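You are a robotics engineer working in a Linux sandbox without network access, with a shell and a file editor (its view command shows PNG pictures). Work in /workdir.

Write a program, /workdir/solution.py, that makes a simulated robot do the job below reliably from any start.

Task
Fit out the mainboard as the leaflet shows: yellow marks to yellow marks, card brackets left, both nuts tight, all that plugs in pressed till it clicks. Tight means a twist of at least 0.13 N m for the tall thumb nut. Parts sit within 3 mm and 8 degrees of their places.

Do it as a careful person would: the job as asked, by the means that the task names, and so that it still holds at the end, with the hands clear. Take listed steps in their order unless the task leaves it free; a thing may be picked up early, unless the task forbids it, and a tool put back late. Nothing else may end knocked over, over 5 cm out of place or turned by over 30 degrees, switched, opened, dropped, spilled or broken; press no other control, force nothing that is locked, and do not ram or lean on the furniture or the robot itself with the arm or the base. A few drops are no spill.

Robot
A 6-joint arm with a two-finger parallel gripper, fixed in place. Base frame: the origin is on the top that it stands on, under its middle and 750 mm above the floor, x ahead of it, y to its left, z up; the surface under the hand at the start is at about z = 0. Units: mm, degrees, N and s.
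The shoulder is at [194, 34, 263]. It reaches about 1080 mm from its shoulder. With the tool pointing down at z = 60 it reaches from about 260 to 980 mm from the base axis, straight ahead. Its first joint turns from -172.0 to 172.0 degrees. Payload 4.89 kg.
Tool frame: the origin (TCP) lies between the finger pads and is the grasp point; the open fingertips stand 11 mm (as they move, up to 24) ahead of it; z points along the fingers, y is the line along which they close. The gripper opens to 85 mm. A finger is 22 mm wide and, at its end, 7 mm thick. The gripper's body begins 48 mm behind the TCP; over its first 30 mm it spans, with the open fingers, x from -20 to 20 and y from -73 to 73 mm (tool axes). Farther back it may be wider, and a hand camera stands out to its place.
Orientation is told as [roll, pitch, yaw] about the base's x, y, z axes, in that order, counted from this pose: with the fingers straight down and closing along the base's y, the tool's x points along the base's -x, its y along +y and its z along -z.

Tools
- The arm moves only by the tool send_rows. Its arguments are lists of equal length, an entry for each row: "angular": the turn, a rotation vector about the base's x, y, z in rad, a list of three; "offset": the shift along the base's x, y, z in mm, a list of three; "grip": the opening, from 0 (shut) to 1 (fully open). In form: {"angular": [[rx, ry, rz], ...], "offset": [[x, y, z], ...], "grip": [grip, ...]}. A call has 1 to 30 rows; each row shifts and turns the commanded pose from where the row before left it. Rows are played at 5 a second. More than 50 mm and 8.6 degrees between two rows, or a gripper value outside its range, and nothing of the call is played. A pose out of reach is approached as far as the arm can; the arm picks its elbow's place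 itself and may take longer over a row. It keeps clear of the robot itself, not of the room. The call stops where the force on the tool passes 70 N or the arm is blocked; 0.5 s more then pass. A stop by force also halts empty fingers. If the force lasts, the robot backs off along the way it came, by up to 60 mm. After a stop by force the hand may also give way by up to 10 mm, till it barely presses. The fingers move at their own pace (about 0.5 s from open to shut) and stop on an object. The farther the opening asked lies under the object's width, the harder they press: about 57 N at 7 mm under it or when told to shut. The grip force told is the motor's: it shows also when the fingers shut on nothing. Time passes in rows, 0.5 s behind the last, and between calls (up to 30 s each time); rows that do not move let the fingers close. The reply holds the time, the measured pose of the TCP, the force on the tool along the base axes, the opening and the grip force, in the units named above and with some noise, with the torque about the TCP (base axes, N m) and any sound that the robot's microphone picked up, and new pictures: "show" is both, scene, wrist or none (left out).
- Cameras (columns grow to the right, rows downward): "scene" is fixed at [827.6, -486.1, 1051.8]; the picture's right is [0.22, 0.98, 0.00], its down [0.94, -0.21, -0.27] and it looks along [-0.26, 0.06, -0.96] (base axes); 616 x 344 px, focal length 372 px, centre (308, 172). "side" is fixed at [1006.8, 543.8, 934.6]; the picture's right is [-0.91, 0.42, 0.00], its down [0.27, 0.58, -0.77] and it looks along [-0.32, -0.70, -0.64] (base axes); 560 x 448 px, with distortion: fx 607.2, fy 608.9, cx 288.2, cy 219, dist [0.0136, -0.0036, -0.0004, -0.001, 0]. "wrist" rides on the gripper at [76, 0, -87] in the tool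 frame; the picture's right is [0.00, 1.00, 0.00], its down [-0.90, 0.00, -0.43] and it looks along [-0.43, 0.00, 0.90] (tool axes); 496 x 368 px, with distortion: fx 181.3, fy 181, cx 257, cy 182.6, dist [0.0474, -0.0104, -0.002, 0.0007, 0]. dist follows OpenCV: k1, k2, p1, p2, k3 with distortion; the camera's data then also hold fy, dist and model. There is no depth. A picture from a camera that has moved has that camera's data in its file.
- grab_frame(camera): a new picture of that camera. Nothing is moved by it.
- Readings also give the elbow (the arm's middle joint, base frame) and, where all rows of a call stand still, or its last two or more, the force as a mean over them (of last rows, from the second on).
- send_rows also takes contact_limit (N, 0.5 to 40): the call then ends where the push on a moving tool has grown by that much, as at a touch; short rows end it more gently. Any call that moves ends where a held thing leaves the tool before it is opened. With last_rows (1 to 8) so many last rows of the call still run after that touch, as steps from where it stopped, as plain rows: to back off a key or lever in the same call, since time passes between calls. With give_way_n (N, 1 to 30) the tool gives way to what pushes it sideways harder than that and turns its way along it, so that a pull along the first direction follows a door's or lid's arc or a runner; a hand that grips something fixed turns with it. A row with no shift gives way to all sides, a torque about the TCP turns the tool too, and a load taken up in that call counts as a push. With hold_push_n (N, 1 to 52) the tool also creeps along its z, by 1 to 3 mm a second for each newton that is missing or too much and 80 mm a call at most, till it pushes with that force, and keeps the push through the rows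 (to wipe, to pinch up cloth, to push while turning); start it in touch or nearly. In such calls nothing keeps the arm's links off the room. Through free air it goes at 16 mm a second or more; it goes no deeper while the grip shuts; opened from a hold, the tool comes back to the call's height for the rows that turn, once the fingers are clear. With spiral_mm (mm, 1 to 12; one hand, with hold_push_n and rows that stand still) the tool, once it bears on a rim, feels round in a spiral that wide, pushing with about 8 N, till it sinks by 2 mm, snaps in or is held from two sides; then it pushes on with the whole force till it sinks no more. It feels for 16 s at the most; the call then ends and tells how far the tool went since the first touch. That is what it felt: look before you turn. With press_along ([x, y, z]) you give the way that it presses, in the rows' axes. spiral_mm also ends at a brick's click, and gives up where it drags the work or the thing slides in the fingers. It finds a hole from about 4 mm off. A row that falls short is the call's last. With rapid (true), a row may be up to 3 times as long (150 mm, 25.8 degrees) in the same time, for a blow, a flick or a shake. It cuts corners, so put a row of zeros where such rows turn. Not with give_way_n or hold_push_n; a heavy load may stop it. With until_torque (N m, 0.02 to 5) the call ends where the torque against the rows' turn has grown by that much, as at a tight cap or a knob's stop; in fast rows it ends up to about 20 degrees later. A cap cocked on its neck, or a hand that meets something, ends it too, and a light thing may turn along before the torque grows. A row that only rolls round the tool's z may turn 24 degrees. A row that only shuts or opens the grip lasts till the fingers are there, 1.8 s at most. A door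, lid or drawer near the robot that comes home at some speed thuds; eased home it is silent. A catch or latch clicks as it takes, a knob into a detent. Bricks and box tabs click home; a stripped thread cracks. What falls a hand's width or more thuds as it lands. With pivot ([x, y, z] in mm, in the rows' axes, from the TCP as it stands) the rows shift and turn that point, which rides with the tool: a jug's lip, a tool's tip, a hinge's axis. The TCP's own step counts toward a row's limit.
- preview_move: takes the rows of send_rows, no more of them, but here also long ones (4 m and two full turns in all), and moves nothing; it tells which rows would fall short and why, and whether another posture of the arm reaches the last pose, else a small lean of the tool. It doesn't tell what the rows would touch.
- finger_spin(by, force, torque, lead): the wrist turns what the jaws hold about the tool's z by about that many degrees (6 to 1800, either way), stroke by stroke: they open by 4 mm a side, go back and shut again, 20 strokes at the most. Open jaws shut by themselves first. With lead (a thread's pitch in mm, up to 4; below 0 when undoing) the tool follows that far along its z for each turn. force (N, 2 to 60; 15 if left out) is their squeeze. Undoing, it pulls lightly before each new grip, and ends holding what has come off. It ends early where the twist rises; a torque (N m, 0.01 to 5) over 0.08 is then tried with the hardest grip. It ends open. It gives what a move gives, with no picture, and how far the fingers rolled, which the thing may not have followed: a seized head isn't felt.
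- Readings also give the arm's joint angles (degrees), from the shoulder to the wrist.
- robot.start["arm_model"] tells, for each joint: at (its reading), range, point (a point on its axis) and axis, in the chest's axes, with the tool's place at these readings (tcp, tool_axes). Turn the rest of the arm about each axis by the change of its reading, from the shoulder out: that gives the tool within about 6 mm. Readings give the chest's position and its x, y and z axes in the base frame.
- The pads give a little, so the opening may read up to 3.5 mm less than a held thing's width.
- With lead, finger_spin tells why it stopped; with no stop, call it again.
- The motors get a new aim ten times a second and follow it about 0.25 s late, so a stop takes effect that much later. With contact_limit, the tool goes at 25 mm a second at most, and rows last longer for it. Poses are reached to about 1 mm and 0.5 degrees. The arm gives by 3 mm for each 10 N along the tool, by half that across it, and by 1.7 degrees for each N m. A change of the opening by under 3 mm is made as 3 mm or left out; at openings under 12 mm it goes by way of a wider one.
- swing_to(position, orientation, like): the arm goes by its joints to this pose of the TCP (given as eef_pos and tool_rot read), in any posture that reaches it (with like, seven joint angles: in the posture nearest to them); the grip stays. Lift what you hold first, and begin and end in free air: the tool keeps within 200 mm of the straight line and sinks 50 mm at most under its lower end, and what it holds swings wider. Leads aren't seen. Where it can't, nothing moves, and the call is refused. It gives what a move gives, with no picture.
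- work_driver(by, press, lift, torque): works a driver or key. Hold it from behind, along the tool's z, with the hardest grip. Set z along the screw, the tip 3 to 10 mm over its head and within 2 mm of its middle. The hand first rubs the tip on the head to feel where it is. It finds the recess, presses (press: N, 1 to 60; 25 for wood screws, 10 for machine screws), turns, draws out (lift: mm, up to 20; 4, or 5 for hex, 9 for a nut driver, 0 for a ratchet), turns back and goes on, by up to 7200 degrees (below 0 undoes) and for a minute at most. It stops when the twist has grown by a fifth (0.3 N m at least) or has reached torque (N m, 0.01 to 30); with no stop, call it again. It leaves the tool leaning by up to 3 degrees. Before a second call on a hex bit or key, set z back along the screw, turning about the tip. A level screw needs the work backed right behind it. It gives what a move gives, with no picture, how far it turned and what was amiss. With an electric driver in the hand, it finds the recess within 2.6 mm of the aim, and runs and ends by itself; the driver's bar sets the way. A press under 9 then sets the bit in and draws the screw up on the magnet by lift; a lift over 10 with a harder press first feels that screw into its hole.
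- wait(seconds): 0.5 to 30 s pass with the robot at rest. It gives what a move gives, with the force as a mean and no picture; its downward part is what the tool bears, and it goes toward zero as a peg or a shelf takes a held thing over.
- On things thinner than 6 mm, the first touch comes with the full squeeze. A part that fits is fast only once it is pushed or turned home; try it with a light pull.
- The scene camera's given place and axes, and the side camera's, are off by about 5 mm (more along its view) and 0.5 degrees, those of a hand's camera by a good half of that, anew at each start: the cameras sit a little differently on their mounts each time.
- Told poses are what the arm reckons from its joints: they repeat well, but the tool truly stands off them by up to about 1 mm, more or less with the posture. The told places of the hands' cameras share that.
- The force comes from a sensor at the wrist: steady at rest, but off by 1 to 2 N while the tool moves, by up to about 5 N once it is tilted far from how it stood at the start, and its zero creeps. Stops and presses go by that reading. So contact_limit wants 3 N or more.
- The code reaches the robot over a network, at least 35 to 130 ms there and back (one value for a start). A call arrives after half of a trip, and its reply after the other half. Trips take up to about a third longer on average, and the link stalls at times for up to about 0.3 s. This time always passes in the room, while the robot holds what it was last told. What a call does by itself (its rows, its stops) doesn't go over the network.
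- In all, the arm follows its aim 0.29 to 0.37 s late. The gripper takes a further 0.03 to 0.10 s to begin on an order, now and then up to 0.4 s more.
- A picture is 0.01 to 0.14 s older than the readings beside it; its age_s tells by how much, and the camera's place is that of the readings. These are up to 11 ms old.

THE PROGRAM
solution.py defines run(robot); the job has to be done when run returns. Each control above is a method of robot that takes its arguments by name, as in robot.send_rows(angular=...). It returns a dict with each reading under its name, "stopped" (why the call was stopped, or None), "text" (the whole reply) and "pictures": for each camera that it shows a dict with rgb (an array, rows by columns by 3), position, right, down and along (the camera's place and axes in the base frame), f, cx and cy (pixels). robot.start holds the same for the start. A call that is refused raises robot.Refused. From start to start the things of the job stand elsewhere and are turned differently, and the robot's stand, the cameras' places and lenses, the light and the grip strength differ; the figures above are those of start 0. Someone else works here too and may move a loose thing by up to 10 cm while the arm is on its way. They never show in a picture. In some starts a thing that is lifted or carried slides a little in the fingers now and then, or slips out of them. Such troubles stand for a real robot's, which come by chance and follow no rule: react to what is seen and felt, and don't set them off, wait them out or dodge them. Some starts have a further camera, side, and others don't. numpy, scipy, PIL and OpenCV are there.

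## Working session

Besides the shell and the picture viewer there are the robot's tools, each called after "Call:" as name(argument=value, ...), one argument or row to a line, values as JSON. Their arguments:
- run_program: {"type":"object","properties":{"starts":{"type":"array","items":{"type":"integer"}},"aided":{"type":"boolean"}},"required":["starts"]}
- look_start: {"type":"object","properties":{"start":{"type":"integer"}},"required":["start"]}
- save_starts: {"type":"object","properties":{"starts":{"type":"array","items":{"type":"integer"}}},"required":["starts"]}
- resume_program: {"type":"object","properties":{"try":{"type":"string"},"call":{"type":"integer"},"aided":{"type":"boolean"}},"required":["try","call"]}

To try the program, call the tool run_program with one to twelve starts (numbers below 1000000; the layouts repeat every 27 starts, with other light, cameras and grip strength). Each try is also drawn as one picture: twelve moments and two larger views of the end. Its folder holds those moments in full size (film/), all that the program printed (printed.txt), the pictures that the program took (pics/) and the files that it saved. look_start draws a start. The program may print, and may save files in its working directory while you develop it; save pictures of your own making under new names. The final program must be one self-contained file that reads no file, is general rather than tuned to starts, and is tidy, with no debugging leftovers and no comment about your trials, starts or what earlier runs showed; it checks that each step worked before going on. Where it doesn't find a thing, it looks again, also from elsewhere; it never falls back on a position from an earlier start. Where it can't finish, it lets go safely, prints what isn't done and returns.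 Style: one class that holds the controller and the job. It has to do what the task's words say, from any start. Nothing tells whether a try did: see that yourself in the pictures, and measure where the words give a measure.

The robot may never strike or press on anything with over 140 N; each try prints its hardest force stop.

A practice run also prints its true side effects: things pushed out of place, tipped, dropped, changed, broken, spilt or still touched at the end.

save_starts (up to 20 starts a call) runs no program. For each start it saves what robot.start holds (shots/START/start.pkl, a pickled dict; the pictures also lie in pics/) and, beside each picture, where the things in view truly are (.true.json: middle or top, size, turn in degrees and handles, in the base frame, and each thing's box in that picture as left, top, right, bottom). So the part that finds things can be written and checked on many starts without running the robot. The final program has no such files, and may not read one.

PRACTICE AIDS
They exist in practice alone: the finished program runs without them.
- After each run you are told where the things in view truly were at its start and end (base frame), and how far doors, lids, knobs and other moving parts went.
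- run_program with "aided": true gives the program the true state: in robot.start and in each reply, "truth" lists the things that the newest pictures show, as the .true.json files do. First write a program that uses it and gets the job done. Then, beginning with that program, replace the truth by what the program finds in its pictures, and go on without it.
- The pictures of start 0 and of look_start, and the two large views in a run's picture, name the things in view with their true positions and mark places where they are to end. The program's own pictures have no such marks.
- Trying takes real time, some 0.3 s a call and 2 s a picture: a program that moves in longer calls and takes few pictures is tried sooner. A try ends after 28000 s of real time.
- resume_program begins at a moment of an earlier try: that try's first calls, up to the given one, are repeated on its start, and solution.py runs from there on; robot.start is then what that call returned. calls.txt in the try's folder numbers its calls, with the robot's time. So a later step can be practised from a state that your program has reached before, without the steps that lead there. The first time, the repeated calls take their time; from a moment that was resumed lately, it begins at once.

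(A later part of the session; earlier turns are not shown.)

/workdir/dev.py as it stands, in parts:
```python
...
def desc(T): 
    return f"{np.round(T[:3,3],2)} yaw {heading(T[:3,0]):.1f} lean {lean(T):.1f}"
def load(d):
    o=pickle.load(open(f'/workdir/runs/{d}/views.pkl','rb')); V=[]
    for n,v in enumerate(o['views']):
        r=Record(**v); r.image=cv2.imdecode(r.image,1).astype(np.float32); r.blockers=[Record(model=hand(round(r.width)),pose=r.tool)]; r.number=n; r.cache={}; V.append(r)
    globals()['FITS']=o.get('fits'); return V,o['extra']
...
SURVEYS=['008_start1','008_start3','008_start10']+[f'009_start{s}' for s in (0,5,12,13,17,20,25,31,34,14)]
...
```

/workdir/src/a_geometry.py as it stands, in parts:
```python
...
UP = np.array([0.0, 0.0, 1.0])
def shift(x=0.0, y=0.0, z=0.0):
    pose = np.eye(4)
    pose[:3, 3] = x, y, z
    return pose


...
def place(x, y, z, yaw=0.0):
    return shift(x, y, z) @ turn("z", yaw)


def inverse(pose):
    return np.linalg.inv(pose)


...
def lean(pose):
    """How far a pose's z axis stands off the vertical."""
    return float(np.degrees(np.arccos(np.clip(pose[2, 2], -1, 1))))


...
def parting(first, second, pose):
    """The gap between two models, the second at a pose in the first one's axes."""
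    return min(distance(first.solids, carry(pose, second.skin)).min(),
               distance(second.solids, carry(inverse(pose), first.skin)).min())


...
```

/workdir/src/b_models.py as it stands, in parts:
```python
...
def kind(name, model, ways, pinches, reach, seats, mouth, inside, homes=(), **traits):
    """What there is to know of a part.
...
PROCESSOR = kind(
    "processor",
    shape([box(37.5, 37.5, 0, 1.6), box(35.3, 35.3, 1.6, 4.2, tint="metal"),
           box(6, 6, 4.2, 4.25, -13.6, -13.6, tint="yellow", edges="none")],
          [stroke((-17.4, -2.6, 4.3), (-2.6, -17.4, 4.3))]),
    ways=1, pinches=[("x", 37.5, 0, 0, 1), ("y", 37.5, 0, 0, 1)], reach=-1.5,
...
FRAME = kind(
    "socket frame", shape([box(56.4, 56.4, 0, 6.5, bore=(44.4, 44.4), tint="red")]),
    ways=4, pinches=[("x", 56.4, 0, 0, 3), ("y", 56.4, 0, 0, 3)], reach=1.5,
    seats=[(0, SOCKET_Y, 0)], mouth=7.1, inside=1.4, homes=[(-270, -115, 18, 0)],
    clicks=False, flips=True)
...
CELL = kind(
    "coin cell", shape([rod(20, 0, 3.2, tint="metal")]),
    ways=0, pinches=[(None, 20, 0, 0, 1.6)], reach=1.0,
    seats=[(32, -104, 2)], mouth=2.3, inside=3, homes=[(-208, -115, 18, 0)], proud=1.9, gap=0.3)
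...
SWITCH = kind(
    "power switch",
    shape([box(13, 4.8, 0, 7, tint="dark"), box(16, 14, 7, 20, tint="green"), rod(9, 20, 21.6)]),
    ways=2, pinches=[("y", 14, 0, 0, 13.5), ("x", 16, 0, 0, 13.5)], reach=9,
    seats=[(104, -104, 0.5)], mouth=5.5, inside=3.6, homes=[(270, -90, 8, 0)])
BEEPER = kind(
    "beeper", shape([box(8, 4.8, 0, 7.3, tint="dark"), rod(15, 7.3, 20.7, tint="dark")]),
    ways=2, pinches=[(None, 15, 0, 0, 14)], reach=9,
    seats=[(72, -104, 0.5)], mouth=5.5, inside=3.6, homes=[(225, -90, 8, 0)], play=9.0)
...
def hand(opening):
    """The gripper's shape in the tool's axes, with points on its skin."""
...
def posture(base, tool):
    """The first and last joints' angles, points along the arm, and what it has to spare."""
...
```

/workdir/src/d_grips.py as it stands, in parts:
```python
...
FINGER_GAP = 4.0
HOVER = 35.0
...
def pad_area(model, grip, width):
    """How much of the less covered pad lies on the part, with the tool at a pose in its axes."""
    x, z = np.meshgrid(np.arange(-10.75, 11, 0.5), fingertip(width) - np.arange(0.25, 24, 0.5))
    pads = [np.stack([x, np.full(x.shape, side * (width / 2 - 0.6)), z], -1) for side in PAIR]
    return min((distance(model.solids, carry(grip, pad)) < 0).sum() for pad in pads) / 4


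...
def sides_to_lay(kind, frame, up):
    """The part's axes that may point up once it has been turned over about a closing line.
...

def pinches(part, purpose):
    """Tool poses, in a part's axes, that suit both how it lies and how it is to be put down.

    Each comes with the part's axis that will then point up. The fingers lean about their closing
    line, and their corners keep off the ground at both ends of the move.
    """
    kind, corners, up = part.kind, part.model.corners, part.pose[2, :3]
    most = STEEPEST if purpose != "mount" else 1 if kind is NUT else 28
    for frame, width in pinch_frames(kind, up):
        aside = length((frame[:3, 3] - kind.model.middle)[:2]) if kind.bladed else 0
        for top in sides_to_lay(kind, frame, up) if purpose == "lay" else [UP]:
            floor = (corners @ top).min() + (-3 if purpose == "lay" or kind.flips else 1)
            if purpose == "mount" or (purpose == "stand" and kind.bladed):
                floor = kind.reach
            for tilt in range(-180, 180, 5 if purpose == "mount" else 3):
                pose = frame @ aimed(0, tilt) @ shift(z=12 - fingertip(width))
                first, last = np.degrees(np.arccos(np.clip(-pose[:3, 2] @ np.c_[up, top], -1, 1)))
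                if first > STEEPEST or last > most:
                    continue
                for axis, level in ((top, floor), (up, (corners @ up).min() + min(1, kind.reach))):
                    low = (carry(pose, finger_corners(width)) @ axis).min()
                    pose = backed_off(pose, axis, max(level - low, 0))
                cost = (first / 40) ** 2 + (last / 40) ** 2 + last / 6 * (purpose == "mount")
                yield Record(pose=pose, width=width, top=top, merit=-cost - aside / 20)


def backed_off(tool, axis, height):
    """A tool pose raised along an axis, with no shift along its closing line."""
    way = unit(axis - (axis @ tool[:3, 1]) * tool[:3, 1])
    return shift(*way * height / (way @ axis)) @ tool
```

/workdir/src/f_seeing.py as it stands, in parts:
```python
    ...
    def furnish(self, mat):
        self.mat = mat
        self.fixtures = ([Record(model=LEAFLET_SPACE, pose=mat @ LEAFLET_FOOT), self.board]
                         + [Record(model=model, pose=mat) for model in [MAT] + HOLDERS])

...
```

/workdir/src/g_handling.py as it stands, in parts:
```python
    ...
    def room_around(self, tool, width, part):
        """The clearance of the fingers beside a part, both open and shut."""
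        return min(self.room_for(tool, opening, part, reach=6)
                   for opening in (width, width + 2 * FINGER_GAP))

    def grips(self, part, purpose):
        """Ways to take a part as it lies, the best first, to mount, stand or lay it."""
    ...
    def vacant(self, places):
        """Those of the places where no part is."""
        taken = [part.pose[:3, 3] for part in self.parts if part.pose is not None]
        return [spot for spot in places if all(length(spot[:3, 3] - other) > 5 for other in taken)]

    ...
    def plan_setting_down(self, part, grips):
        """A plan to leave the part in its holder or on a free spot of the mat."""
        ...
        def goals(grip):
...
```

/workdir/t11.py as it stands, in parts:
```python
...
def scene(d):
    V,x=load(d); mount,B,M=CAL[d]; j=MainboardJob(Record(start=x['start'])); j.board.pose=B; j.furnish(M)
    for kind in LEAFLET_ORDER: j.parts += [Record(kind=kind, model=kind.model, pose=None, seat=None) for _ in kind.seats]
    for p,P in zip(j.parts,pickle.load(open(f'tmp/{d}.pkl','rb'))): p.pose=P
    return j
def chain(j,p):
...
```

```bash
cd /workdir; cat src/g_handling.py; cat hook.py; cat t11.py; cat dev.py
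```

```text
    # ------------------------------------------------------------ planning

    def room_around(self, tool, width, part):
        """The clearance of the fingers beside a part, both open and shut."""
        return min(self.room_for(tool, opening, part, reach=6)
                   for opening in (width, width + 2 * FINGER_GAP))

    def grips(self, part, purpose):
        """Ways to take a part as it lies, the best first, to mount, stand or lay it."""
        found, gap, up = [], part.kind.gap, part.pose[2, :3]
        for grip in pinches(part, purpose):
            for rise in (0.1, 0.4, 1, 2, 3, None):
                tool = part.pose @ grip.pose
                room = self.room_around(tool, grip.width, part)
                if rise is None or not -12 < room < gap:
                    break
                grip.pose = backed_off(grip.pose, up, gap - room + rise)
            area = pad_area(part.model, grip.pose, grip.width) if room >= gap else 0
            if (area > 3.5 and posture(self.base, shift(z=HOVER) @ tool).spare > 8
                    and parting(part.model, hand(round(grip.width + 2 * FINGER_GAP)), grip.pose) > 1.5):
                swing = abs(posture(self.base, tool).roll - posture(self.base, self.tool).roll)
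                grip.merit += min(room, 4) + 1.5 * np.log(min(area, 100)) - swing / 400
                found.append(grip)
        return sorted(found, key=lambda grip: -grip.merit)

    def best_plan(self, part, grips, goals):
        """The best pair of a grip and one of the goals, as poses of the part, that go with it."""
        best = None
        for grip in grips:
            for goal in goals(grip):
                if best and best.merit >= grip.merit + goal.merit - 0.05:
                    break
                tool = goal.pose @ grip.pose
                room = self.room_around(tool, grip.width, part)
                merit = grip.merit + goal.merit + min(room - goal.room, 0)
                if (room > 0.4 and posture(self.base, shift(z=HOVER) @ tool).spare > 8
                        and abs(posture(self.base, tool).roll) < goal.roll
                        and (best is None or merit > best.merit)):
                    best = Record(grip=grip, goal=goal, merit=merit)
        return best

    def vacant(self, places):
        """Those of the places where no part is."""
        taken = [part.pose[:3, 3] for part in self.parts if part.pose is not None]
        return [spot for spot in places if all(length(spot[:3, 3] - other) > 5 for other in taken)]

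    def plan_mounting(self, part):
        kind = part.kind
        taken = [other.seat for other in self.parts if other.kind is kind and other.seat is not None]
        seat = next(seat for seat in kind.seats
                    if all(length(seat[:3, 3] - other[:3, 3]) > 5 for other in taken))
        goals = [Record(pose=shift(z=kind.proud) @ self.board.pose @ seat @ spin, seat=seat @ spin,
                        merit=0, room=4, roll=100 if kind is NUT else 160) for spin in spins(kind)]
        return self.best_plan(part, self.grips(part, "mount"), lambda grip: goals)

    def plan_setting_down(self, part, grips):
        """A plan to leave the part in its holder or on a free spot of the mat."""
        kind, model = part.kind, part.model
        homes = [Record(pose=home @ spin, seat=None, slot=True, merit=0, room=4, roll=160)
                 for home in self.vacant([self.mat @ home for home in kind.homes])
                 for spin in spins(kind)]
        grid = np.stack(np.meshgrid(np.arange(-450, 451, 5), np.arange(-230, 151, 5), [0]), -1)[:, :, 0]
        grid = carry(self.mat, grid)
        low, high = (5 * ndimage.distance_transform_edt(np.pad(self.gaps(
            grid.reshape(-1, 3) + z * UP, part, 12).reshape(grid.shape[:2]) > 8.5, 1))[1:-1, 1:-1]
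                     for z in (9, 32))
        merits = np.minimum(high, 110) / 35 + np.minimum(low, 60) / 40 - length(grid - centre(part)) / 250
        merits[low < min(model.radius, 40) + 12] = -np.inf
        spots = []
        while len(spots) < 8 and np.isfinite(merits.max()):
            index = np.unravel_index(merits.argmax(), merits.shape)
            spots.append((merits[index], grid[index]))
            merits[length(grid - grid[index]) < 35] = -np.inf

        def goals(grip):
            if kind.bladed and grip.top[2] > 0.9:
                return homes
            level = np.eye(4)
            level[:3, :3] = Rotation.align_vectors([UP], [grip.top])[0].as_matrix()
            level = level @ shift(*-model.middle)
            lowest = min(carry(level, model.corners)[:, 2].min(),
                         carry(level @ grip.pose, finger_corners(grip.width))[:, 2].min() - 1)
            poses = [(merit, place(*spot - lowest * UP, yaw) @ level)
                     for merit, spot in spots for yaw in range(0, 360, 30)]
            return (Record(pose=pose, seat=None, slot=False, merit=merit, room=1, roll=160)
                    for merit, pose in poses
                    if self.gaps(carry(pose, model.corners) + 6 * UP, part, 8).min() > 5.5)

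        return self.best_plan(part, grips[:12], goals)

    def plan_for(self, part):
        """The next move for a part: into its seat if it can be, else a step toward that."""
        plan = self.plan_mounting(part)
        for purpose in ("stand", "lay"):
            plan = plan or self.plan_setting_down(part, self.grips(part, purpose))
        if plan is None:
            raise Setback("there is no way to take it")
        return plan

    # ------------------------------------------------------------ handling

    def pick(self, part, grip):
        """Takes a part, after a last look at it from between the fingers."""
        narrow = min(grip.width + 2 * FINGER_GAP, FULL_OPENING)
        self.opening = min(narrow + 22, FULL_OPENING)
        approach = inverse(part.pose) @ self.way_out(part.pose @ grip.pose, narrow)
        fit = search([self.look_from(part.pose @ approach)], part.model, [part.pose], lattice(2, 0.5),
                     [1, 1, 0.3, 0.5, 0.5, 1.5], self.others(part))
        if fit.merit < SURE - 0.05:
            self.inspect(part, part.pose)
            raise Setback("it is not where it was")
        part.pose = keep_roll(part, fit.pose, bool(part.kind.play))
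        above, tool = part.pose @ approach, part.pose @ grip.pose
        self.opening = narrow
        self.follow([above] * 3 + self.line(above, tool, 4.5), contact_limit=6)
        if length(self.tool[:3, 3] - tool[:3, 3]) > 2.2:
            self.glide(above)
            self.inspect(part, part.pose)
            raise Setback("the fingers met something")
        self.set_opening(grip.width - 9)
        self.held, part.width = part, grip.width
        miss, closing = difference(grip.pose, inverse(part.pose) @ self.tool), grip.pose[:3, 1]
        miss = np.r_[miss[:3] - closing * (miss[:3] @ closing), closing * (miss[3:] @ closing)]
        part.in_hand = inverse(nudged(grip.pose, miss))
        if not self.holds(part):
            raise Setback("the grip has the wrong width")
        self.move(self.line(self.aim, shift(z=HOVER) @ self.aim, 12))

    def holds(self, part):
        return -3.5 < self.width - part.width < 2.5

    def release(self):
        """Opens the fingers and draws them clear."""
        part = self.held
        part.pose = self.tool @ part.in_hand
        self.set_opening(max(part.width, self.width) + 2 * FINGER_GAP)
        self.held = None
        self.move(self.line(self.aim, self.way_out(self.aim, self.opening), 10))

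    def set_down(self, part, goal):
        if goal.slot:
            self.insert(part, goal.pose, mouth=8, inside=3)
        else:
            self.look_in_hand(shift(z=18) @ goal.pose @ inverse(part.in_hand))
            self.move(self.line(self.aim, shift(z=6) @ goal.pose @ inverse(part.in_hand), 10))
            self.lower(7.5, 3.5)
        self.release()
        if not self.inspect(part, part.pose, known=True):
            raise Setback("it did not stay where it was put")

    def insert(self, part, place, mouth, inside):
        """Lowers the held part into a place by sight and feel, and gives its height over that."""
        def height():
            return (self.tool @ part.in_hand)[2, 3] - place[2, 3]

        on_board = inverse(self.board.pose) @ place
        for attempt in (0, 1, -1, 2, -2)[:5 if part.kind.play else 3]:
            view = self.look_in_hand(shift(z=mouth + 13) @ place @ inverse(part.in_hand))
            self.tare = self.force
            if np.abs(on_board[:2, 3]).max() < BOARD.half[0]:
                place = self.board_in(view) @ on_board
            self.line_up(part, shift(z=mouth + 3) @ place @ turn("z", attempt * part.kind.play))
            for _ in range(3):
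                self.lower(height() + 4, 4)
                before = height()
                if before > inside and not self.clicked and before < mouth + 3:
                    self.push(9, spiral_mm=3 + abs(attempt))
                if not self.holds(part):
                    raise Setback("it left the fingers")
                if height() < inside or self.clicked:
                    return height()
                if height() > before - 1:
                    break
            self.move(self.line(self.aim, shift(z=mouth + 13 - height()) @ self.aim, 10))
        raise Setback("it would not go in")

    def line_up(self, part, goal):
        """Brings the held part to a pose, anew while it stands off it to the side."""
        tool = goal @ inverse(part.in_hand)
        self.move(self.line(self.aim, tool, 10))
        for _ in range(3):
            if length((self.tool @ part.in_hand - goal)[:2, 3]) > 0.35:
                self.move([shift(2, 2, 1) @ tool, tool])

    def mount_part(self, part, seat):
        kind, self.clicked = part.kind, False
        self.insert(part, self.board.pose @ seat, kind.mouth, kind.inside)
        if kind is NUT:
            self.tighten()
        elif kind.clicks and kind is not CELL and not self.clicked:
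            self.push(30, 6)
        self.release()
        part.pose = self.board.pose @ seat
        if kind.clicks and not self.clicked:
            self.press_home(part)
        part.seat = seat
        seated = self.sits(part)
        part.seat = seat if seated and (self.clicked or not kind.clicks) else None
        if part.seat is None:
            raise Setback("it is not home")
        part.pose = self.board.pose @ seat

    def tighten(self):
        for _ in range(3):
            reading = self.note(self.robot.finger_spin(by=1800, force=15, torque=NUT_TORQUE,
                                                       lead=THREAD_PITCH))
            self.aim = self.tool
            if "torque" in str(reading["stopped"]):
                return
        raise Setback("it did not get tight")

    def press_home(self, part):
        """Presses on the middle of a part with the fingers shut."""
        kind = part.kind
        top = max(solid.middle[2] + solid.half[2] for solid in part.model.solids
                  if (np.abs(solid.middle) < solid.half)[:2].all())
        tools = [part.pose @ shift(z=top + fingertip(0)) @ aimed(yaw) for yaw in range(0, 360, 90)]
        along = np.argmax(part.model.half[:2])

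        def merit(tool):
            swing = abs(posture(self.base, tool).roll - posture(self.base, self.tool).roll)
            crosswise = kind.bladed * abs(tool[:3, 1] @ part.pose[:3, along])
            return min(self.room_for(tool, 0, part), 2) + crosswise - swing / 400

        self.opening = 0.0
        self.travel(shift(z=kind.mouth + 13) @ max(tools, key=merit))
        self.tare = self.force
        if self.lower(kind.mouth + 17, 4):
            for force in (25, 50):
                if not self.clicked:
                    self.push(force, 7)
        self.move(self.line(self.aim, shift(z=HOVER) @ self.aim))

    def let_go(self):
        """After a setback: puts down whatever is still in the fingers, and gets the hand clear."""
        part = self.held
        if part and self.holds(part):
            self.glide(self.lifted(self.aim, self.aim[2, 3] + 20), 10)
            part.pose = self.tool @ part.in_hand
            top = UP if lean(part.pose) < 30 else part.pose[2, :3]
            grip = Record(pose=inverse(part.in_hand), width=part.width, top=top, merit=0)
            if part.retreats < 2 and (plan := self.plan_setting_down(part, [grip])):
                part.retreats += 1
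                return self.set_down(part, plan.goal)
            self.lower(200, 4)
            self.release()
        elif part:
            self.held, part.pose = None, self.tool @ part.in_hand
            self.set_opening(part.width + 2 * FINGER_GAP)
        if part:
            part.pose, part.last_seen = None, centre(part)
        self.glide(self.lifted(self.aim, max(self.aim[2, 3], self.mat[2, 3] + 130)), 20)

    # ------------------------------------------------------------ the job

    def advance(self, part):
        """Takes a part one move nearer to its seat."""
        if part.pose is None:
            self.find_again(part)
        plan = self.plan_for(part)
        self.pick(part, plan.grip)
        part.retreats = 0
        if plan.goal.seat is None:
            self.set_down(part, plan.goal)
        else:
            self.mount_part(part, plan.goal.seat)

    def install(self, part):
        """Mounts a part, starting over from where it lies after each setback."""
        trouble = None
        for _ in range(2 * ATTEMPTS):
            try:
                if trouble:
                    self.let_go()
                trouble = None
                self.advance(part)
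            except (Setback, self.robot.Refused) as setback:
                trouble = setback
            if part.seat is not None:
                return
        raise Setback(f"the {part.kind.name} could not be fitted: {trouble}")

    def work(self):
        try:
            self.get_bearings()
            for part in self.parts:
                self.install(part)
        except (Setback, self.robot.Refused) as setback:
            left = [part.kind.name for part in self.parts if part.seat is None]
            print(f"Stopped, as {setback}. Not fitted: {', '.join(left) or 'any of the parts'}.")
        if self.held:
            self.lower(200, 4)
            self.set_opening(self.width + 2 * FINGER_GAP)
        self.glide(self.lifted(self.aim, max(self.aim[2, 3], 260)))


def run(robot):
    MainboardJob(robot).work()
# dev only: records views, logs fits and stops, keeps the job's state for resuming
import pickle, time, json, os, traceback
VIEWS=[]; T0=time.time(); LOGF=open('log.txt','w'); CALLS=[0]
def L(*a):
    print(f'[{CALLS[0]}]',*a,file=LOGF,flush=True)
def desc(T): return f"{np.round(T[:3,3],2)} yaw {heading(T[:3,0]):.1f} lean {lean(T):.1f}"
def dd(a,b): return np.round(difference(a,b),2).tolist()
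np.set_printoptions(suppress=True,linewidth=200)
def mname(m): return ([k.name for k in LEAFLET_ORDER if k.model is m]+['board' if m is BOARD else 'other'])[0]
class Spy:
    def __init__(s,r): s.r=r; s.start=r.start; s.Refused=r.Refused
    def __getattr__(s,n):
        def call(**k):
            CALLS[0]+=1; r=getattr(s.r,n)(**k)
            o={a:b for a,b in k.items() if a not in('angular','offset','grip','show')}
            extra={a:b for a,b in r.items() if a not in s.start and a not in('stopped','text','pictures','truth')}
            if 'eef_pos' in r and (o or r.get('stopped') or 'sound' in r['text'].lower()):
                L(n,o,'->',r.get('stopped'),r['eef_pos'],'F',r['wrist_force'],'T',r['ft_torque'],'w',r['grip_width'],r['grip_force'],extra)
            if 'truth' in r: s.truth=r['truth']
            s.last=r
            return r
        return call
_look=MainboardJob.look
def _hooked(self):
    v=_look(self); VIEWS.append(dict(tag=getattr(self,'tag',''),told=v.told,pose=v.pose,tool=v.tool,width=self.width,focal=v.focal,centre=v.centre,distortion=v.distortion,image=cv2.imencode('.png',np.clip(v.image,0,255).astype(np.uint8))[1],call=CALLS[0],poses=[p.pose for p in self.parts],board=self.board.pose,mat=self.mat)); v.number=len(VIEWS)-1
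    return v
MainboardJob.look=_hooked
FITS=[]; DEPTH=[0]
_search,_fit=search,fit_edges
def _logfit(w,views,model,start,f):
    ns=[getattr(v,'number',-1) for v in views]; FITS.append(dict(kind=mname(model),views=ns,pose=f.pose,start=start,score=f.score,merit=getattr(f,'merit',None),who=w))
    L(' ',w,len(FITS)-1,mname(model),'v',ns[:4],f'score {f.score:.2f} seen {f.seen:.0f}',f'merit {f.merit:.2f} e{f.edges:.2f} c{f.colours:.2f}' if hasattr(f,'merit') else '',dd(start@shift(*model.middle),f.pose@shift(*model.middle)),f'lean {lean(f.pose):.1f}')
def search(views,model,poses,*a,**k):
    DEPTH[0]+=1
    try: f=_search(views,model,poses,*a,**k)
    finally: DEPTH[0]-=1
    if not DEPTH[0]: _logfit('search',views,model,poses[0],f)
    return f
def fit_edges(views,model,pose,*a,**k):
    f=_fit(views,model,pose,*a,**k)
    if not DEPTH[0]: _logfit('fit',views,model,pose,f)
    return f
_cal=calibrate
def calibrate(*a):
    DEPTH[0]+=1; c=_cal(*a); DEPTH[0]-=1; L('calibrated',round(c.score,2),dd(np.eye(4),c.mount),desc(c.pose)); return c
def _trace(name,show):
    f=getattr(MainboardJob,name)
    def g(self,*a,**k):
        L('>',name,show(self,*a,**k)); return f(self,*a,**k)
    setattr(MainboardJob,name,g)
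_trace('pick',lambda j,p,g:f'{p.kind.name} at {carry(inverse(j.mat),centre(p)).round(1)} lean {lean(p.pose):.0f} tilt {180-lean(p.pose@g.pose):.0f} area {pad_area(p.model,g.pose,g.width)}')
_trace('set_down',lambda j,p,pl:f'at {carry(inverse(j.mat),pl.goal.pose[:3,3]).round(1)} lean {lean(pl.goal.pose):.0f} w {j.width}')
_trace('mount_part',lambda j,p,pl:f'tilt {180-lean(pl.goal.pose@pl.grip.pose):.0f} w {j.width}')
_trace('inspect',lambda j,p,P:f'{p.kind.name} at {carry(inverse(j.mat)@P,p.model.middle).round(1)} lean {lean(P):.0f}')
_init=Setback.__init__
def _sb(self,*a): L('SETBACK',*a); _init(self,*a)
Setback.__init__=_sb
def save_state(j):
    d={k:v for k,v in j.__dict__.items() if k not in('robot','parts','fixtures','board','held','tool','width','force')}
    d['_parts']=[{k:v for k,v in p.__dict__.items() if k not in('kind','model')}|{'name':p.kind.name} for p in j.parts]; d['_board']=j.board.pose
    os.makedirs('states',exist_ok=True); pickle.dump(d,open(f'states/{CALLS[0]}.pkl','wb')); L('STATE',CALLS[0],f'{time.time()-T0:.0f}s')
def load_state(j,f):
    d=pickle.load(open(f,'rb')); K={k.name:k for k in LEAFLET_ORDER}; CALLS[0]=int(os.path.basename(f)[:-4])
    j.parts=[Record(kind=K[p['name']],model=K[p['name']].model,**{k:v for k,v in p.items() if k!='name'}) for p in d.pop('_parts')]; j.board.pose=d.pop('_board'); j.__dict__.update(d); j.furnish(j.mat)
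def save_views(extra=None):
    pickle.dump(dict(views=VIEWS,extra=extra,fits=FITS),open('views.pkl','wb'))
from dev import *
CAL=pickle.load(open('cal.pkl','rb'))
def scene(d):
    V,x=load(d); mount,B,M=CAL[d]; j=MainboardJob(Record(start=x['start'])); j.board.pose=B; j.furnish(M)
    for kind in LEAFLET_ORDER: j.parts += [Record(kind=kind, model=kind.model, pose=None, seat=None) for _ in kind.seats]
    for p,P in zip(j.parts,pickle.load(open(f'tmp/{d}.pkl','rb'))): p.pose=P
    return j
def chain(j,p):
    o=f'  {p.kind.name[:7]} L{lean(p.pose):.0f}'
    for k in range(5):
        t=time.time()
        try: plan=j.plan_for(p)
        except Setback: o+=' NONE'; break
        w='M' if plan.goal.seat is not None else 'H' if plan.goal.slot else f'S{lean(plan.goal.pose):.0f}'
        a,b=p.pose@plan.grip.pose,plan.goal.pose@plan.grip.pose; g=plan.grip
        o+=f' {w}[{180-lean(a):.0f}>{180-lean(b):.0f} r{j.room_around(a,g.width,p):.1f},{j.room_around(b,g.width,p):.1f} a{pad_area(p.model,g.pose,g.width):.0f} {time.time()-t:.0f}s]'
        j.tool=b; p.pose=plan.goal.pose
        if w=='M': p.seat=plan.goal.seat; p.pose=j.board.pose@p.seat; break
        if w!='H':
            if p.model.half[2]<2.5: p.pose=place(*centre(p),heading(p.pose[:3,0]))
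            p.pose=shift(z=j.mat[2,3]-carry(p.pose,p.model.corners)[:,2].min())@p.pose
    return o
if __name__=='__main__':
  for d in [SURVEYS[int(k)] for k in sys.argv[1:]]:
    j=scene(d); print(d); t0=time.time()
    for p in j.parts:
        if p.pose is not None: print(chain(j,p),end=';',flush=True)
    print(round(time.time()-t0))
"offline helpers on top of src/"
import glob, pickle, sys, time
exec(compile(''.join(open(f).read() for f in sorted(glob.glob('/workdir/src/*.py'))),'/workdir/solution.py','exec'))
mkview=make_view
def overlay(view,items,t=None,half=None,size=480,gamma=.8,others=()):
    if t is None: m,P=items[0]; t=carry(P,m.middle); half=half or m.radius*1.15+3
    t=np.array(t,float)
    uv=project(view,t); d=(t-view.pose[:3,3])@view.pose[:3,2]; s=size/(2*half*view.focal[0]/d)
    M=np.array([[s,0,size/2-s*uv[0]],[0,s,size/2-s*uv[1]]])
    im=cv2.warpAffine(view.image,M,(size,size),flags=cv2.INTER_CUBIC); im=(255*(np.clip(im,0,255)/255)**gamma).astype(np.uint8)
    for k,(m,P) in enumerate(items):
        e=visible_edges(view,m,P,others)
        for q in project(view,carry(P,e[:,:3])):
            q=(q-uv)*s+size/2
            if np.abs(q).max()<5000: cv2.circle(im,(int(q[0]*8),int(q[1]*8)),10 if size>300 else 6,[(255,0,255),(255,0,0),(0,255,255)][k%3],-1,cv2.LINE_AA,3)
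    return im
def grid(ims,n,name):
    ims=list(ims)
    while len(ims)%n: ims.append(ims[0]*0)
    cv2.imwrite(name,np.vstack([np.hstack(ims[i:i+n]) for i in range(0,len(ims),n)])[...,::-1])
def label(im,t,y=16):
    im=np.ascontiguousarray(im); cv2.putText(im,str(t),(4,y),0,.5,(0,0,0),3); cv2.putText(im,str(t),(4,y),0,.5,(255,255,0),1); return im
def desc(T): 
    return f"{np.round(T[:3,3],2)} yaw {heading(T[:3,0]):.1f} lean {lean(T):.1f}"
def load(d):
    o=pickle.load(open(f'/workdir/runs/{d}/views.pkl','rb')); V=[]
    for n,v in enumerate(o['views']):
        r=Record(**v); r.image=cv2.imdecode(r.image,1).astype(np.float32); r.blockers=[Record(model=hand(round(r.width)),pose=r.tool)]; r.number=n; r.cache={}; V.append(r)
    globals()['FITS']=o.get('fits'); return V,o['extra']
u8=lambda v:np.clip(v.image,0,255).astype(np.uint8)
SURVEYS=['008_start1','008_start3','008_start10']+[f'009_start{s}' for s in (0,5,12,13,17,20,25,31,34,14)]
T=lambda m,p:Record(model=m,pose=p)

def ortho(v,P,x0,x1,y0,y1,z,res=.25,tick=10):
    g=np.stack(np.meshgrid(np.arange(x0,x1,res),np.arange(y1,y0,-res),[float(z)]),-1)[:,:,0]
    im=np.clip(sample(v.image,project(v,carry(P,g)),cv2.INTER_CUBIC),0,255); im=np.ascontiguousarray((255*(im/255)**.8).astype(np.uint8))
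    for x in np.arange(np.ceil(x0/tick)*tick,x1,tick):
        c=int((x-x0)/res); cv2.line(im,(c,0),(c,6),(255,0,255)); cv2.putText(im,f'{x:.0f}',(c-10,18),0,.33,(255,0,255))
    for y in np.arange(np.ceil(y0/tick)*tick,y1,tick):
        c=int((y1-y)/res); cv2.line(im,(0,c),(6,c),(255,0,255)); cv2.putText(im,f'{y:.0f}',(8,c+4),0,.33,(255,0,255))
    return im
```

```bash
cd /workdir; export OMP_NUM_THREADS=1; cat > t12.py <<'E'
from t11 import *
j=scene(SURVEYS[3])
for p in j.parts:
    if p.kind in (SWITCH,BEEPER):
        print(p.kind.name, desc(inverse(j.mat)@p.pose))
        for purpose in ('mount','stand','lay'):
            gs=j.grips(p,purpose); print(purpose,len(list(pinches(p,purpose))),len(gs))
            for g in gs[:14]:
                t=p.pose@g.pose; print('  ',round(g.merit,1),g.width,round(180-lean(t)),round(180-lean(g.pose)),round(j.room_around(t,g.width,p),1),pad_area(p.model,g.pose,g.width))
            if purpose=='stand':
                for g in list(pinches(p,purpose)):
                    t=p.pose@g.pose; print('  *',g.width,round(180-lean(t)),round(180-lean(g.pose)),round(j.room_around(t,g.width,p),1),pad_area(p.model,g.pose,g.width),round(posture(j.base,t).spare),round(posture(j.base,t).roll))
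E
python t12.py | head -120
```

```text
power switch [432.38 -24.13   6.94] yaw -161.6 lean 93.4
mount 0 0
stand 12 0
  * 16 40 54 -inf 128.75 -40 -43
  * 16 43 51 -inf 128.5 -43 -43
  * 16 46 48 -inf 129.0 -44 -44
  * 16 49 45 -inf 129.25 -43 -44
  * 16 52 42 -inf 130.5 -41 -44
  * 16 55 39 -inf 133.75 -36 -43
  * 16 55 39 -inf 133.75 -36 137
  * 16 52 42 -inf 130.5 -41 136
  * 16 49 45 -inf 129.25 -43 136
  * 16 46 48 -inf 129.0 -44 136
  * 16 43 51 -inf 128.5 -43 137
  * 16 40 54 -inf 128.75 -40 137
lay 0 0
beeper [415.74  54.77   7.18] yaw 172.9 lean 89.2
mount 0 0
stand 42 0
  * 15 35 54 -inf 63.25 -118 -32
  * 15 38 51 -inf 62.75 -119 -34
  * 15 41 48 -inf 62.0 -117 -35
  * 15 44 45 -inf 64.75 -113 -36
  * 15 47 42 -inf 63.0 -107 -37
  * 15 50 39 -inf 64.25 -99 -39
  * 15 53 36 -inf 66.0 -90 -41
  * 15 38 54 -inf 64.75 -93 -27
  * 15 41 51 -inf 64.25 -92 -29
  * 15 43 48 -inf 63.75 -90 -30
  * 15 46 45 -inf 62.0 -86 -31
  * 15 49 42 -inf 64.25 -80 -33
  * 15 52 39 -inf 65.75 -72 -34
  * 15 55 36 -inf 67.5 -64 -36
  * 15 55 36 -inf 67.5 -116 130
  * 15 52 39 -inf 65.75 -123 132
  * 15 49 42 -inf 64.25 -129 134
  * 15 46 45 -inf 62.0 -132 136
  * 15 43 48 -inf 63.75 -133 137
  * 15 41 51 -inf 64.25 -132 138
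  * 15 38 54 -inf 64.75 -128 139
  * 15 53 36 -inf 66.0 -90 139
  * 15 50 39 -inf 64.25 -99 141
  * 15 47 42 -inf 63.0 -107 143
  * 15 44 45 -inf 64.75 -113 144
  * 15 41 48 -inf 62.0 -117 145
  * 15 38 51 -inf 62.75 -119 146
  * 15 35 54 -inf 63.25 -118 148
  * 15 55 36 -inf 67.5 -64 144
  * 15 52 39 -inf 65.75 -72 146
  * 15 49 42 -inf 64.25 -80 147
  * 15 46 45 -inf 62.0 -86 149
  * 15 43 48 -inf 63.75 -90 150
  * 15 41 51 -inf 64.25 -92 151
  * 15 38 54 -inf 64.75 -93 153
  * 15 38 54 -inf 64.75 -128 -41
  * 15 41 51 -inf 64.25 -132 -42
  * 15 43 48 -inf 63.75 -133 -43
  * 15 46 45 -inf 62.0 -132 -44
  * 15 49 42 -inf 64.25 -129 -46
  * 15 52 39 -inf 65.75 -123 -48
  * 15 55 36 -inf 67.5 -116 -50
lay 0 0
```

```bash
cd /workdir; export OMP_NUM_THREADS=1; cat > t13.py <<'E'
from t11 import *
j=scene(SURVEYS[3])
print(j.base, j.robot.start['arm_model'])
for p in j.parts:
    if p.kind in (SWITCH,BEEPER):
        print(p.kind.name, desc(p.pose))
        for g in list(pinches(p,'stand'))[:3]:
            t=p.pose@g.pose; print(t[:3,3],t[:3,2], t[:3,3]-242*t[:3,2]-j.base)
for d in SURVEYS:
    j=scene(d); print(d,j.base.round(),desc(j.mat))
E
python t13.py; grep -n "switch\|beeper" runs/010_start0/log.txt | grep "> " | head
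```

```text
[ 6.010e+01 -2.000e-01  2.631e+02] {'at': [-75.61, 2.64, 0.0, 101.17, 103.87, 90.02, -75.58], 'range': [[-170.0, 170.0], [-95.0, 112.0], [0.0, 0.0], [2.0, 164.0], [-66.0, 273.0], [-170.0, 170.0], [-175.0, 175.0]], 'point': [[60.0, 0.0, 0.0], [193.7, 34.3, 0.0], [193.7, 34.3, 0.0], [71.6, -17.2, 424.6], [166.3, -385.9, 331.0], [289.3, -354.4, 331.0], [314.1, -451.3, 231.1]], 'axis': [[0.0, 0.0, 1.0], [0.9686, 0.2486, 0.0], [0.0, 0.0, 0.0], [0.9686, 0.2486, 0.0], [-0.9686, -0.2486, 0.0], [-0.2486, 0.9686, -0.0009], [-0.0002, -0.001, -1.0]], 'slides': [False, False, False, False, False, False, False], 'tcp': [314.1, -451.5, 89.0], 'tool_axes': [[-1.0, 0.0005, 0.0002], [0.0005, 1.0, -0.001], [-0.0002, -0.001, -1.0]]}
power switch [525.39  29.72  12.84] yaw -72.1 lean 93.4
[502.25889611  21.10361577  30.8032873 ] [ 0.59019451  0.2395838  -0.77088912] [299.33182401 -36.6756642  -45.74154508]
[501.65300455  20.93209969  30.40943731] [ 0.6284472   0.24982322 -0.73664271] [289.4687827  -39.32511933 -54.42302742]
[501.10918088  20.78502971  29.94645467] [ 0.66497735  0.25937789 -0.70037721] [280.08466157 -41.78441932 -63.66226133]
beeper [446.35  13.72  13.09] yaw -97.6 lean 89.2
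[422.40878413  12.63574419  32.83676164] [ 0.57516379  0.02609566 -0.81762193] [223.11914577   6.52059399 -32.39873055]
[421.74958253  12.60583566  32.5427292 ] [ 0.6171226   0.02799937 -0.7863687 ] [212.30591247   6.02998856 -40.25604614]
[421.15508232  12.57886269  32.17792989] [ 0.65738992  0.02982633 -0.75296008] [201.96672118   5.56089081 -48.70573102]
008_start1 [ 60.   0. 263.] [ 545.86 -399.31    6.  ] yaw 90.0 lean 0.0
008_start3 [ 60.   0. 263.] [ 595.76 -399.08    5.99] yaw 90.0 lean 0.0
008_start10 [ 60.   0. 263.] [ 546.17 -399.22    6.  ] yaw 90.0 lean 0.0
009_start0 [ 60.  -0. 263.] [ 497.79 -402.45    6.  ] yaw 89.5 lean 0.0
009_start5 [ 60.   0. 263.] [ 545.35 -400.4     6.  ] yaw 90.0 lean 0.0
009_start12 [ 60.   0. 263.] [ 496.55 -450.01    6.  ] yaw 90.1 lean 0.0
009_start13 [ 60.   0. 263.] [ 545.34 -399.36    6.  ] yaw 90.0 lean 0.0
009_start17 [ 60.  -0. 263.] [ 495.75 -450.64    6.  ] yaw 90.0 lean 0.0
009_start20 [ 60.   0. 263.] [ 545.67 -399.12    6.  ] yaw 90.0 lean 0.0
009_start25 [ 60.   0. 263.] [ 546.75 -400.3     6.  ] yaw 89.9 lean 0.0
009_start31 [ 60.   0. 263.] [ 596.03 -349.58    6.  ] yaw 90.0 lean 0.0
009_start34 [ 60.  -0. 263.] [ 596.61 -348.9     6.  ] yaw 90.0 lean 0.0
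009_start14 [ 60.   0. 263.] [ 496.52 -350.35    6.  ] yaw 90.0 lean 0.0
47:[70] > inspect power switch at [428.7 -13.9   6.3] lean 92
50:[76] > inspect beeper at [415.1  64.8   7.8] lean 91
355:[440] > pick power switch at [428.6 -13.9   6.6] lean 91 tilt 2 area 143
361:[458] > inspect power switch at [420.5 -60.    6.5] lean 90
363:[464] > pick power switch at [420.3 -60.6   6.6] lean 92 tilt 42 area 101
369:[482] > inspect power switch at [419.9 -59.4   9.5] lean 0
371:[488] > pick power switch at [419.8 -59.7  10.4] lean 2 tilt 2 area 154
379:[503] > pick beeper at [415.3  64.7   7.4] lean 90 tilt 5 area 76
385:[521] > inspect beeper at [419.3  60.5   6.3] lean 90
387:[527] > pick beeper at [419.5  59.6   7.5] lean 92 tilt 47 area 69
```

```bash
cd /workdir; export OMP_NUM_THREADS=1; python - <<'E'
import re
s=open('src/g_handling.py').read()
old=s[s.index('    def grips(self, part, purpose):'):s.index('    def vacant(self, places):')]
new='''    def grips(self, part, pose, purpose):
        """Ways to take a part that lies at a pose, to mount, stand, lay or merely turn it."""
        gap, up = part.kind.gap, pose[2, :3]
        for grip in pinches(part.kind, up, purpose):
            for rise in (0.1, 0.4, 1, 2, 3, None):
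                tool = pose @ grip.pose
                room = self.room_around(tool, grip.width, part)
                if rise is None or not -12 < room < gap:
                    break
                grip.pose = backed_off(grip.pose, up, gap - room + rise)
            area = pad_area(part.model, grip.pose, grip.width) if room >= gap else 0
            if (area > 3.5 and posture(self.base, shift(z=HOVER) @ tool).spare > 8
                    and parting(part.model, hand(round(grip.width + 2 * FINGER_GAP)), grip.pose) > 1.5):
                swing = abs(posture(self.base, tool).roll - posture(self.base, self.tool).roll)
                grip.merit += min(room, 4) + 1.5 * np.log(min(area, 100)) - swing / 400
                yield grip

    def best_plan(self, part, grips, goals, then=()):
        """The best pair of a grip and one of the goals, as poses of the part, that go with it.

        then: purposes for one of which the part can be taken again from there.
        """
        best = None
        for grip in sorted(grips, key=lambda grip: -grip.merit):
            for goal in goals(grip):
                if best and best.merit >= grip.merit + goal.merit - 0.05:
                    break
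                tool = goal.pose @ grip.pose
                room = self.room_around(tool, grip.width, part)
                merit = grip.merit + goal.merit + min(room - goal.room, 0)
                if (room > 0.4 and posture(self.base, shift(z=HOVER) @ tool).spare > 8
                        and abs(posture(self.base, tool).roll) < goal.roll
                        and (best is None or merit > best.merit)
                        and (not then or any(any(self.grips(part, goal.pose, p)) for p in then))):
                    best = Record(grip=grip, goal=goal, merit=merit)
        return best

'''
s=s.replace(old,new)
s=s.replace('self.best_plan(part, self.grips(part, "mount"), lambda grip: goals)','self.best_plan(part, self.grips(part, part.pose, "mount"), lambda grip: goals)')
s=s.replace('def plan_setting_down(self, part, grips):','def plan_setting_down(self, part, grips, then=()):')
s=s.replace('return self.best_plan(part, grips[:12], goals)','return self.best_plan(part, sorted(grips, key=lambda grip: -grip.merit)[:12], goals, then)')
s=s.replace('''        for purpose in ("stand", "lay"):
            plan = plan or self.plan_setting_down(part, self.grips(part, purpose))
''','''        for purpose, *then in (("stand", "mount"), ("lay", "stand"), ("turn", "stand", "lay")):
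            plan = plan or self.plan_setting_down(part, self.grips(part, part.pose, purpose), then)
''')
open('src/g_handling.py','w').write(s)
s=open('src/d_grips.py').read()
s=s.replace('def pinches(part, purpose):','def pinches(kind, up, purpose):')
s=s.replace('''    kind, corners, up = part.kind, part.model.corners, part.pose[2, :3]
''','''    corners = kind.model.corners
''')
s=s.replace('''        for top in sides_to_lay(kind, frame, up) if purpose == "lay" else [UP]:
            floor = (corners @ top).min() + (-3 if purpose == "lay" or kind.flips else 1)
''','''        for top in {"lay": sides_to_lay(kind, frame, up), "turn": [up]}.get(purpose, [UP]):
            floor = (corners @ top).min() + (-3 if purpose == "lay" or kind.flips else 1)
''')
open('src/d_grips.py','w').write(s)
E
python t11.py 3; cat > t13.py <<'E'
from t11 import *
j=scene(SURVEYS[4]); B0=inverse(j.mat)@j.board.pose; P0=[None if p.pose is None else inverse(j.mat)@p.pose for p in j.parts]
for x in (496,546,596):
  for y in (-350,-400,-450):
    M=place(x,y,6,90); j.board.pose=M@B0; j.furnish(M); print(x,y,end='')
    for p,P in zip(j.parts,P0): p.pose=None if P is None else M@P; p.seat=None
    for p in j.parts:
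        if p.kind in (CELL,PROCESSOR,FRAME): print(chain(j,p),end='')
    print()
E
python t13.py
```

```text
009_start0
  process L0 M[10>10 r6.6,0.6 a22 0s];  spacer L1 M[1>0 r3.3,3.0 a60 2s];  spacer L1 M[9>10 r3.4,3.0 a48 6s];  socket  L0 M[0>0 r8.8,1.4 a110 0s];  heat si L2 M[2>0 r19.7,18.2 a374 0s];  thumb n L91 S0[40>51 r0.9,3.9 a102 0s] M[0>0 r32.0,4.8 a105 0s];  thumb n L87 S0[33>54 r1.8,1.7 a63 0s] M[0>0 r32.0,4.8 a105 0s];  fan L0 M[0>0 r12.2,2.3 a286 0s];  memory  L1 M[1>0 r33.8,5.6 a341 0s];  memory  L0 M[0>0 r33.6,5.6 a341 0s];  memory  L1 M[1>0 r33.4,2.1 a341 0s];  memory  L1 M[1>0 r33.4,2.1 a341 0s];  coin ce L0 M[0>0 r4.0,0.6 a14 4s];  chipset L1 M[1>0 r12.7,2.0 a220 0s];  boot st L2 M[2>0 r36.2,14.5 a180 0s];  power s L93 S93[3>3 r0.9,2.6 a146 1s] S0[46>48 r3.8,1.0 a17 0s] M[0>0 r15.0,3.1 a154 0s];  beeper L89 S89[4>4 r0.8,1.0 a78 1s] S0[44>45 r1.1,1.1 a65 0s] M[0>0 r15.0,3.6 a69 1s];  graphic L2 M[2>0 r9.3,63.7 a506 0s];  sound c L2 M[2>0 r53.7,7.1 a506 0s];  network L2 M[2>0 r54.0,2.1 a506 0s];19
496 -350  process L2 M[2>0 r6.0,0.6 a33 0s]  socket  L0 M[0>0 r8.3,1.4 a110 0s]  coin ce L1 M[1>0 r4.0,0.6 a14 4s]
496 -400  process L2 M[9>10 r6.0,0.6 a22 0s]  socket  L0 M[0>0 r8.3,1.4 a110 0s]  coin ce L1 M[1>0 r4.0,0.6 a14 5s]
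496 -450  process L2 M[14>15 r6.0,0.6 a14 0s]  socket  L0 M[0>0 r8.3,1.4 a110 0s]  coin ce L1 M[1>0 r4.0,0.6 a14 4s]
546 -350  process L2 M[2>0 r6.0,0.6 a33 0s]  socket  L0 M[0>0 r8.3,1.4 a110 0s]  coin ce L1 M[1>0 r4.0,0.6 a14 5s]
546 -400  process L2 M[9>10 r6.0,0.6 a22 0s]  socket  L0 M[0>0 r8.3,1.4 a110 0s]  coin ce L1 M[1>0 r4.0,0.6 a14 4s]
546 -450  process L2 M[24>25 r6.0,0.6 a10 0s]  socket  L0 M[10>10 r8.3,1.4 a69 0s]  coin ce L1 M[1>0 r4.1,0.6 a14 4s]
596 -350  process L2 M[9>10 r6.0,0.6 a22 0s]  socket  L0 M[0>0 r8.3,1.4 a110 0s]  coin ce L1 M[1>0 r4.0,0.6 a14 4s]
596 -400  process L2 M[24>25 r6.0,0.6 a10 0s]  socket  L0 M[10>10 r8.3,1.4 a69 0s]  coin ce L1 M[1>0 r4.1,0.6 a14 4s]
596 -450  process L2 NONE  socket  L0 M[20>20 r1.4,1.4 a39 0s]  coin ce L1 M[6>5 r4.4,0.9 a9 2s]
```

```bash
cd /workdir; export OMP_NUM_THREADS=1; cat t1.py | head -40; python - <<'E'
import json,glob
for s in range(27):
    f=sorted(glob.glob(f'/workdir/shots/{s}/pics/*scene*.true.json'))[0]
    t=json.load(open(f)); t=t if isinstance(t,list) else t.get('things',t)
    if s==0: print(t[:3], [x['name'] for x in t])
    print(s,[(x['name'][:6],[round(v) for v in (x.get('middle') or x.get('top'))][:2]) for x in t if x['name'].startswith(('mainb','proces'))])
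E
```

```text
from dev import *
import json
def truth(s):
    T={}
    for c in('scene','side','wrist'):
        try: th=json.load(open(f'shots/{s}/pics/000_{c}.true.json'))['things']
        except Exception: continue
        for t in th: T[(t['name'],tuple(t['centre']))]=t
    return list(T.values())
def bench(s):
    th=truth(s); g=[t for t in th if t['name']=='processor'][0]; b=[t for t in th if t['name']=='boot stick'][0]
    d=np.array(b['centre'][:2])-g['centre'][:2]; yaw=heading(d)-heading([315+329,25])
    R=place(0,0,0,yaw); return shift(*(np.r_[b['centre'][:2],6]-carry(R,[315,-90,0])))@R
if __name__=='__main__':
  for s in range(27):
    B=bench(s); Bi=inverse(B); o=f"{s:2d} {B[0,3]:.0f},{B[1,3]:.0f},{heading(B[:3,0]):.1f} |"
    for t in truth(s):
        if t['name'] in('spacer','beeper','power switch','heat sink','mainboard'):
            p=carry(Bi,t['centre']); o+=f" {t['name'][:2]}({p[0]:.0f},{p[1]:.0f},{p[2]:.0f},t{t['tilt']}"+(f",y{t['yaw']:.0f})" if t['name'][0] in 'hm' else ')')
    print(o)
[{'name': 'mainboard', 'centre': [497.0, -402.0, 28.0], 'size': [270.0, 270.0, 44.0], 'yaw': 90.0, 'tilt': 0, 'foot_top_z': [6.0, 50.0], 'box': [258, 103, 368, 207]}, {'name': 'processor', 'centre': [610.0, -732.0, 26.0], 'size': [38.0, 38.0, 4.0], 'yaw': 180.0, 'tilt': 0, 'foot_top_z': [24.0, 29.0], 'box': [197, 206, 212, 222]}, {'name': 'socket frame', 'centre': [611.0, -673.0, 27.0], 'size': [56.0, 56.0, 7.0], 'yaw': 90.0, 'tilt': 0, 'foot_top_z': [24.0, 31.0], 'box': [214, 197, 237, 221]}] ['mainboard', 'processor', 'socket frame', 'heat sink', 'spacer', 'spacer', 'memory stick', 'memory stick', 'memory stick', 'memory stick', 'graphics card', 'sound card', 'network card', 'beeper', 'power switch', 'boot stick']Traceback (most recent call last):
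  File "<stdin>", line 6, in <module>
TypeError: 'NoneType' object is not iterable
```

```bash
cd /workdir; export OMP_NUM_THREADS=1; python t1.py
```

```text
 0 497,-401,89.6 | ma(-1,0,22,t0,y90) he(-78,-204,16,t0,y-161) sp(162,-86,7,t0) sp(177,-225,7,t0) be(415,65,8,t91) po(428,-14,7,t90)
 1 546,-400,90.0 | ma(37,1,22,t0,y-92) he(-90,-185,16,t0,y180) sp(104,-167,7,t0) sp(144,-221,7,t0) be(408,-138,7,t91) po(478,-29,5,t180)
 2 546,-400,90.0 | ma(0,-0,22,t0,y90) he(-90,-185,16,t0,y-180) sp(203,-209,7,t0) sp(171,-128,7,t0) be(356,-171,8,t91) po(348,-233,7,t90)
 3 596,-400,90.0 | ma(-29,10,22,t0,y-91) he(-90,-185,16,t0,y-180) sp(192,73,7,t0) sp(118,-204,7,t0) be(426,-182,7,t91) po(347,-171,7,t90)
 4 596,-350,90.0 | ma(0,-0,22,t0,y90) he(-90,-185,16,t0,y180) sp(140,-229,7,t0) sp(171,-43,7,t0) be(424,-131,7,t91) po(474,57,2,t90)
 5 546,-400,90.0 | ma(0,-0,22,t0,y90) he(-90,-185,16,t0,y-180) sp(203,-194,15,t0) sp(163,-93,7,t0) be(328,-235,7,t91) po(432,-157,7,t90)
 6 546,-400,90.0 | ma(0,-0,22,t0,y90) he(-90,-185,16,t0,y-180) sp(209,154,7,t0) sp(169,-100,7,t0) be(302,156,7,t91) po(272,-125,7,t90)
 7 596,-350,90.0 | ma(0,-0,22,t0,y90) he(-90,-185,16,t0,y-180) sp(188,-147,7,t0) sp(198,91,7,t0) be(223,-137,7,t91) po(466,-7,2,t96)
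 8 546,-400,90.0 | ma(0,-0,22,t0,y90) he(-90,-185,16,t0,y-180) sp(181,-6,7,t0) sp(181,93,7,t0) be(239,-225,7,t91) po(440,60,7,t90)
 9 546,-400,90.0 | ma(0,-0,22,t0,y90) he(-90,-185,16,t0,y-180) sp(163,-153,7,t0) sp(206,-152,7,t0) be(335,-181,7,t91) po(435,-147,7,t90)
10 546,-400,90.0 | ma(0,-0,22,t0,y90) he(-73,-202,16,t0,y2) sp(103,-210,7,t0) sp(190,-196,15,t0) be(289,-122,9,t57) po(406,93,7,t90)
11 596,-350,90.0 | ma(38,21,22,t0,y87) he(-90,-185,16,t0,y-180) sp(208,-143,7,t0) sp(106,-153,7,t0) be(370,-62,7,t91) po(499,-15,1,t90)
12 496,-450,90.0 | ma(39,10,22,t0,y-92) he(-90,-185,16,t0,y-180) sp(157,-197,15,t0) sp(6,-237,7,t0) be(345,-155,7,t91) po(388,-135,7,t90)
13 546,-400,90.0 | ma(0,-0,22,t0,y90) he(-90,-185,16,t0,y180) sp(177,-42,7,t0) sp(195,-1,7,t0) be(364,-89,8,t91) po(469,-98,4,t72)
14 496,-350,90.0 | ma(0,-0,22,t0,y90) he(-90,-185,16,t0,y-180) sp(165,91,7,t0) sp(-2,-227,7,t0) be(424,73,7,t91) po(475,-114,1,t90)
15 596,-355,89.6 | ma(0,0,22,t0,y90) he(-89,-186,16,t0,y180) sp(185,130,7,t0) sp(41,-235,7,t0) be(373,-95,7,t91) po(377,-209,7,t90)
16 596,-400,90.0 | ma(0,-0,22,t0,y90) he(-90,-185,16,t0,y180) sp(192,-236,7,t0) sp(107,-234,7,t0) be(454,26,7,t91) po(247,-222,7,t90)
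17 496,-450,90.0 | ma(0,-0,22,t0,y90) he(-67,-211,16,t0,y-171) sp(184,-216,6,t90) sp(181,-20,7,t0) be(435,-51,7,t91) po(458,-156,7,t90)
18 596,-400,90.0 | ma(0,-0,22,t0,y90) he(-90,-185,16,t0,y180) sp(158,-62,7,t0) sp(133,-155,7,t0) be(431,-185,7,t91) po(313,-133,7,t90)
19 546,-400,90.0 | ma(0,-0,22,t0,y90) he(-90,-185,16,t0,y180) sp(173,-38,7,t0) sp(157,-212,7,t0) be(362,-80,7,t91) po(393,-218,7,t90)
20 546,-400,90.0 | ma(0,-0,22,t0,y90) he(-90,-185,16,t0,y-180) sp(159,86,7,t0) sp(187,127,7,t0) be(336,-61,10,t50) po(452,-38,7,t90)
21 596,-350,90.0 | ma(0,-0,22,t0,y90) he(-90,-185,16,t0,y-180) sp(166,-67,7,t0) sp(200,-180,15,t0) be(265,-137,7,t91) po(304,-224,7,t90)
22 546,-350,90.0 | ma(0,-0,22,t0,y90) he(-90,-185,16,t0,y-180) sp(194,52,7,t0) sp(205,-147,7,t0) be(443,-69,8,t91) po(380,-186,7,t90)
23 546,-400,90.0 | ma(0,-0,22,t0,y90) he(-90,-185,16,t0,y-180) sp(187,-33,7,t0) sp(184,-218,6,t90) be(267,148,7,t91) po(337,-204,7,t90)
24 596,-350,90.0 | ma(0,-0,22,t0,y90) he(-90,-185,16,t0,y-180) sp(175,27,7,t0) sp(206,-212,7,t0) be(372,-186,8,t91) po(437,102,7,t90)
25 546,-400,90.0 | ma(0,-0,22,t0,y90) he(-90,-185,16,t0,y-180) sp(170,-34,7,t0) sp(166,-172,15,t0) be(478,21,5,t180) po(218,-58,8,t90)
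26 596,-350,90.0 | ma(0,-0,22,t0,y90) he(-90,-185,16,t0,y-180) sp(113,-210,7,t0) sp(111,-169,7,t0) be(283,-43,7,t91) po(336,-180,7,t90)
```

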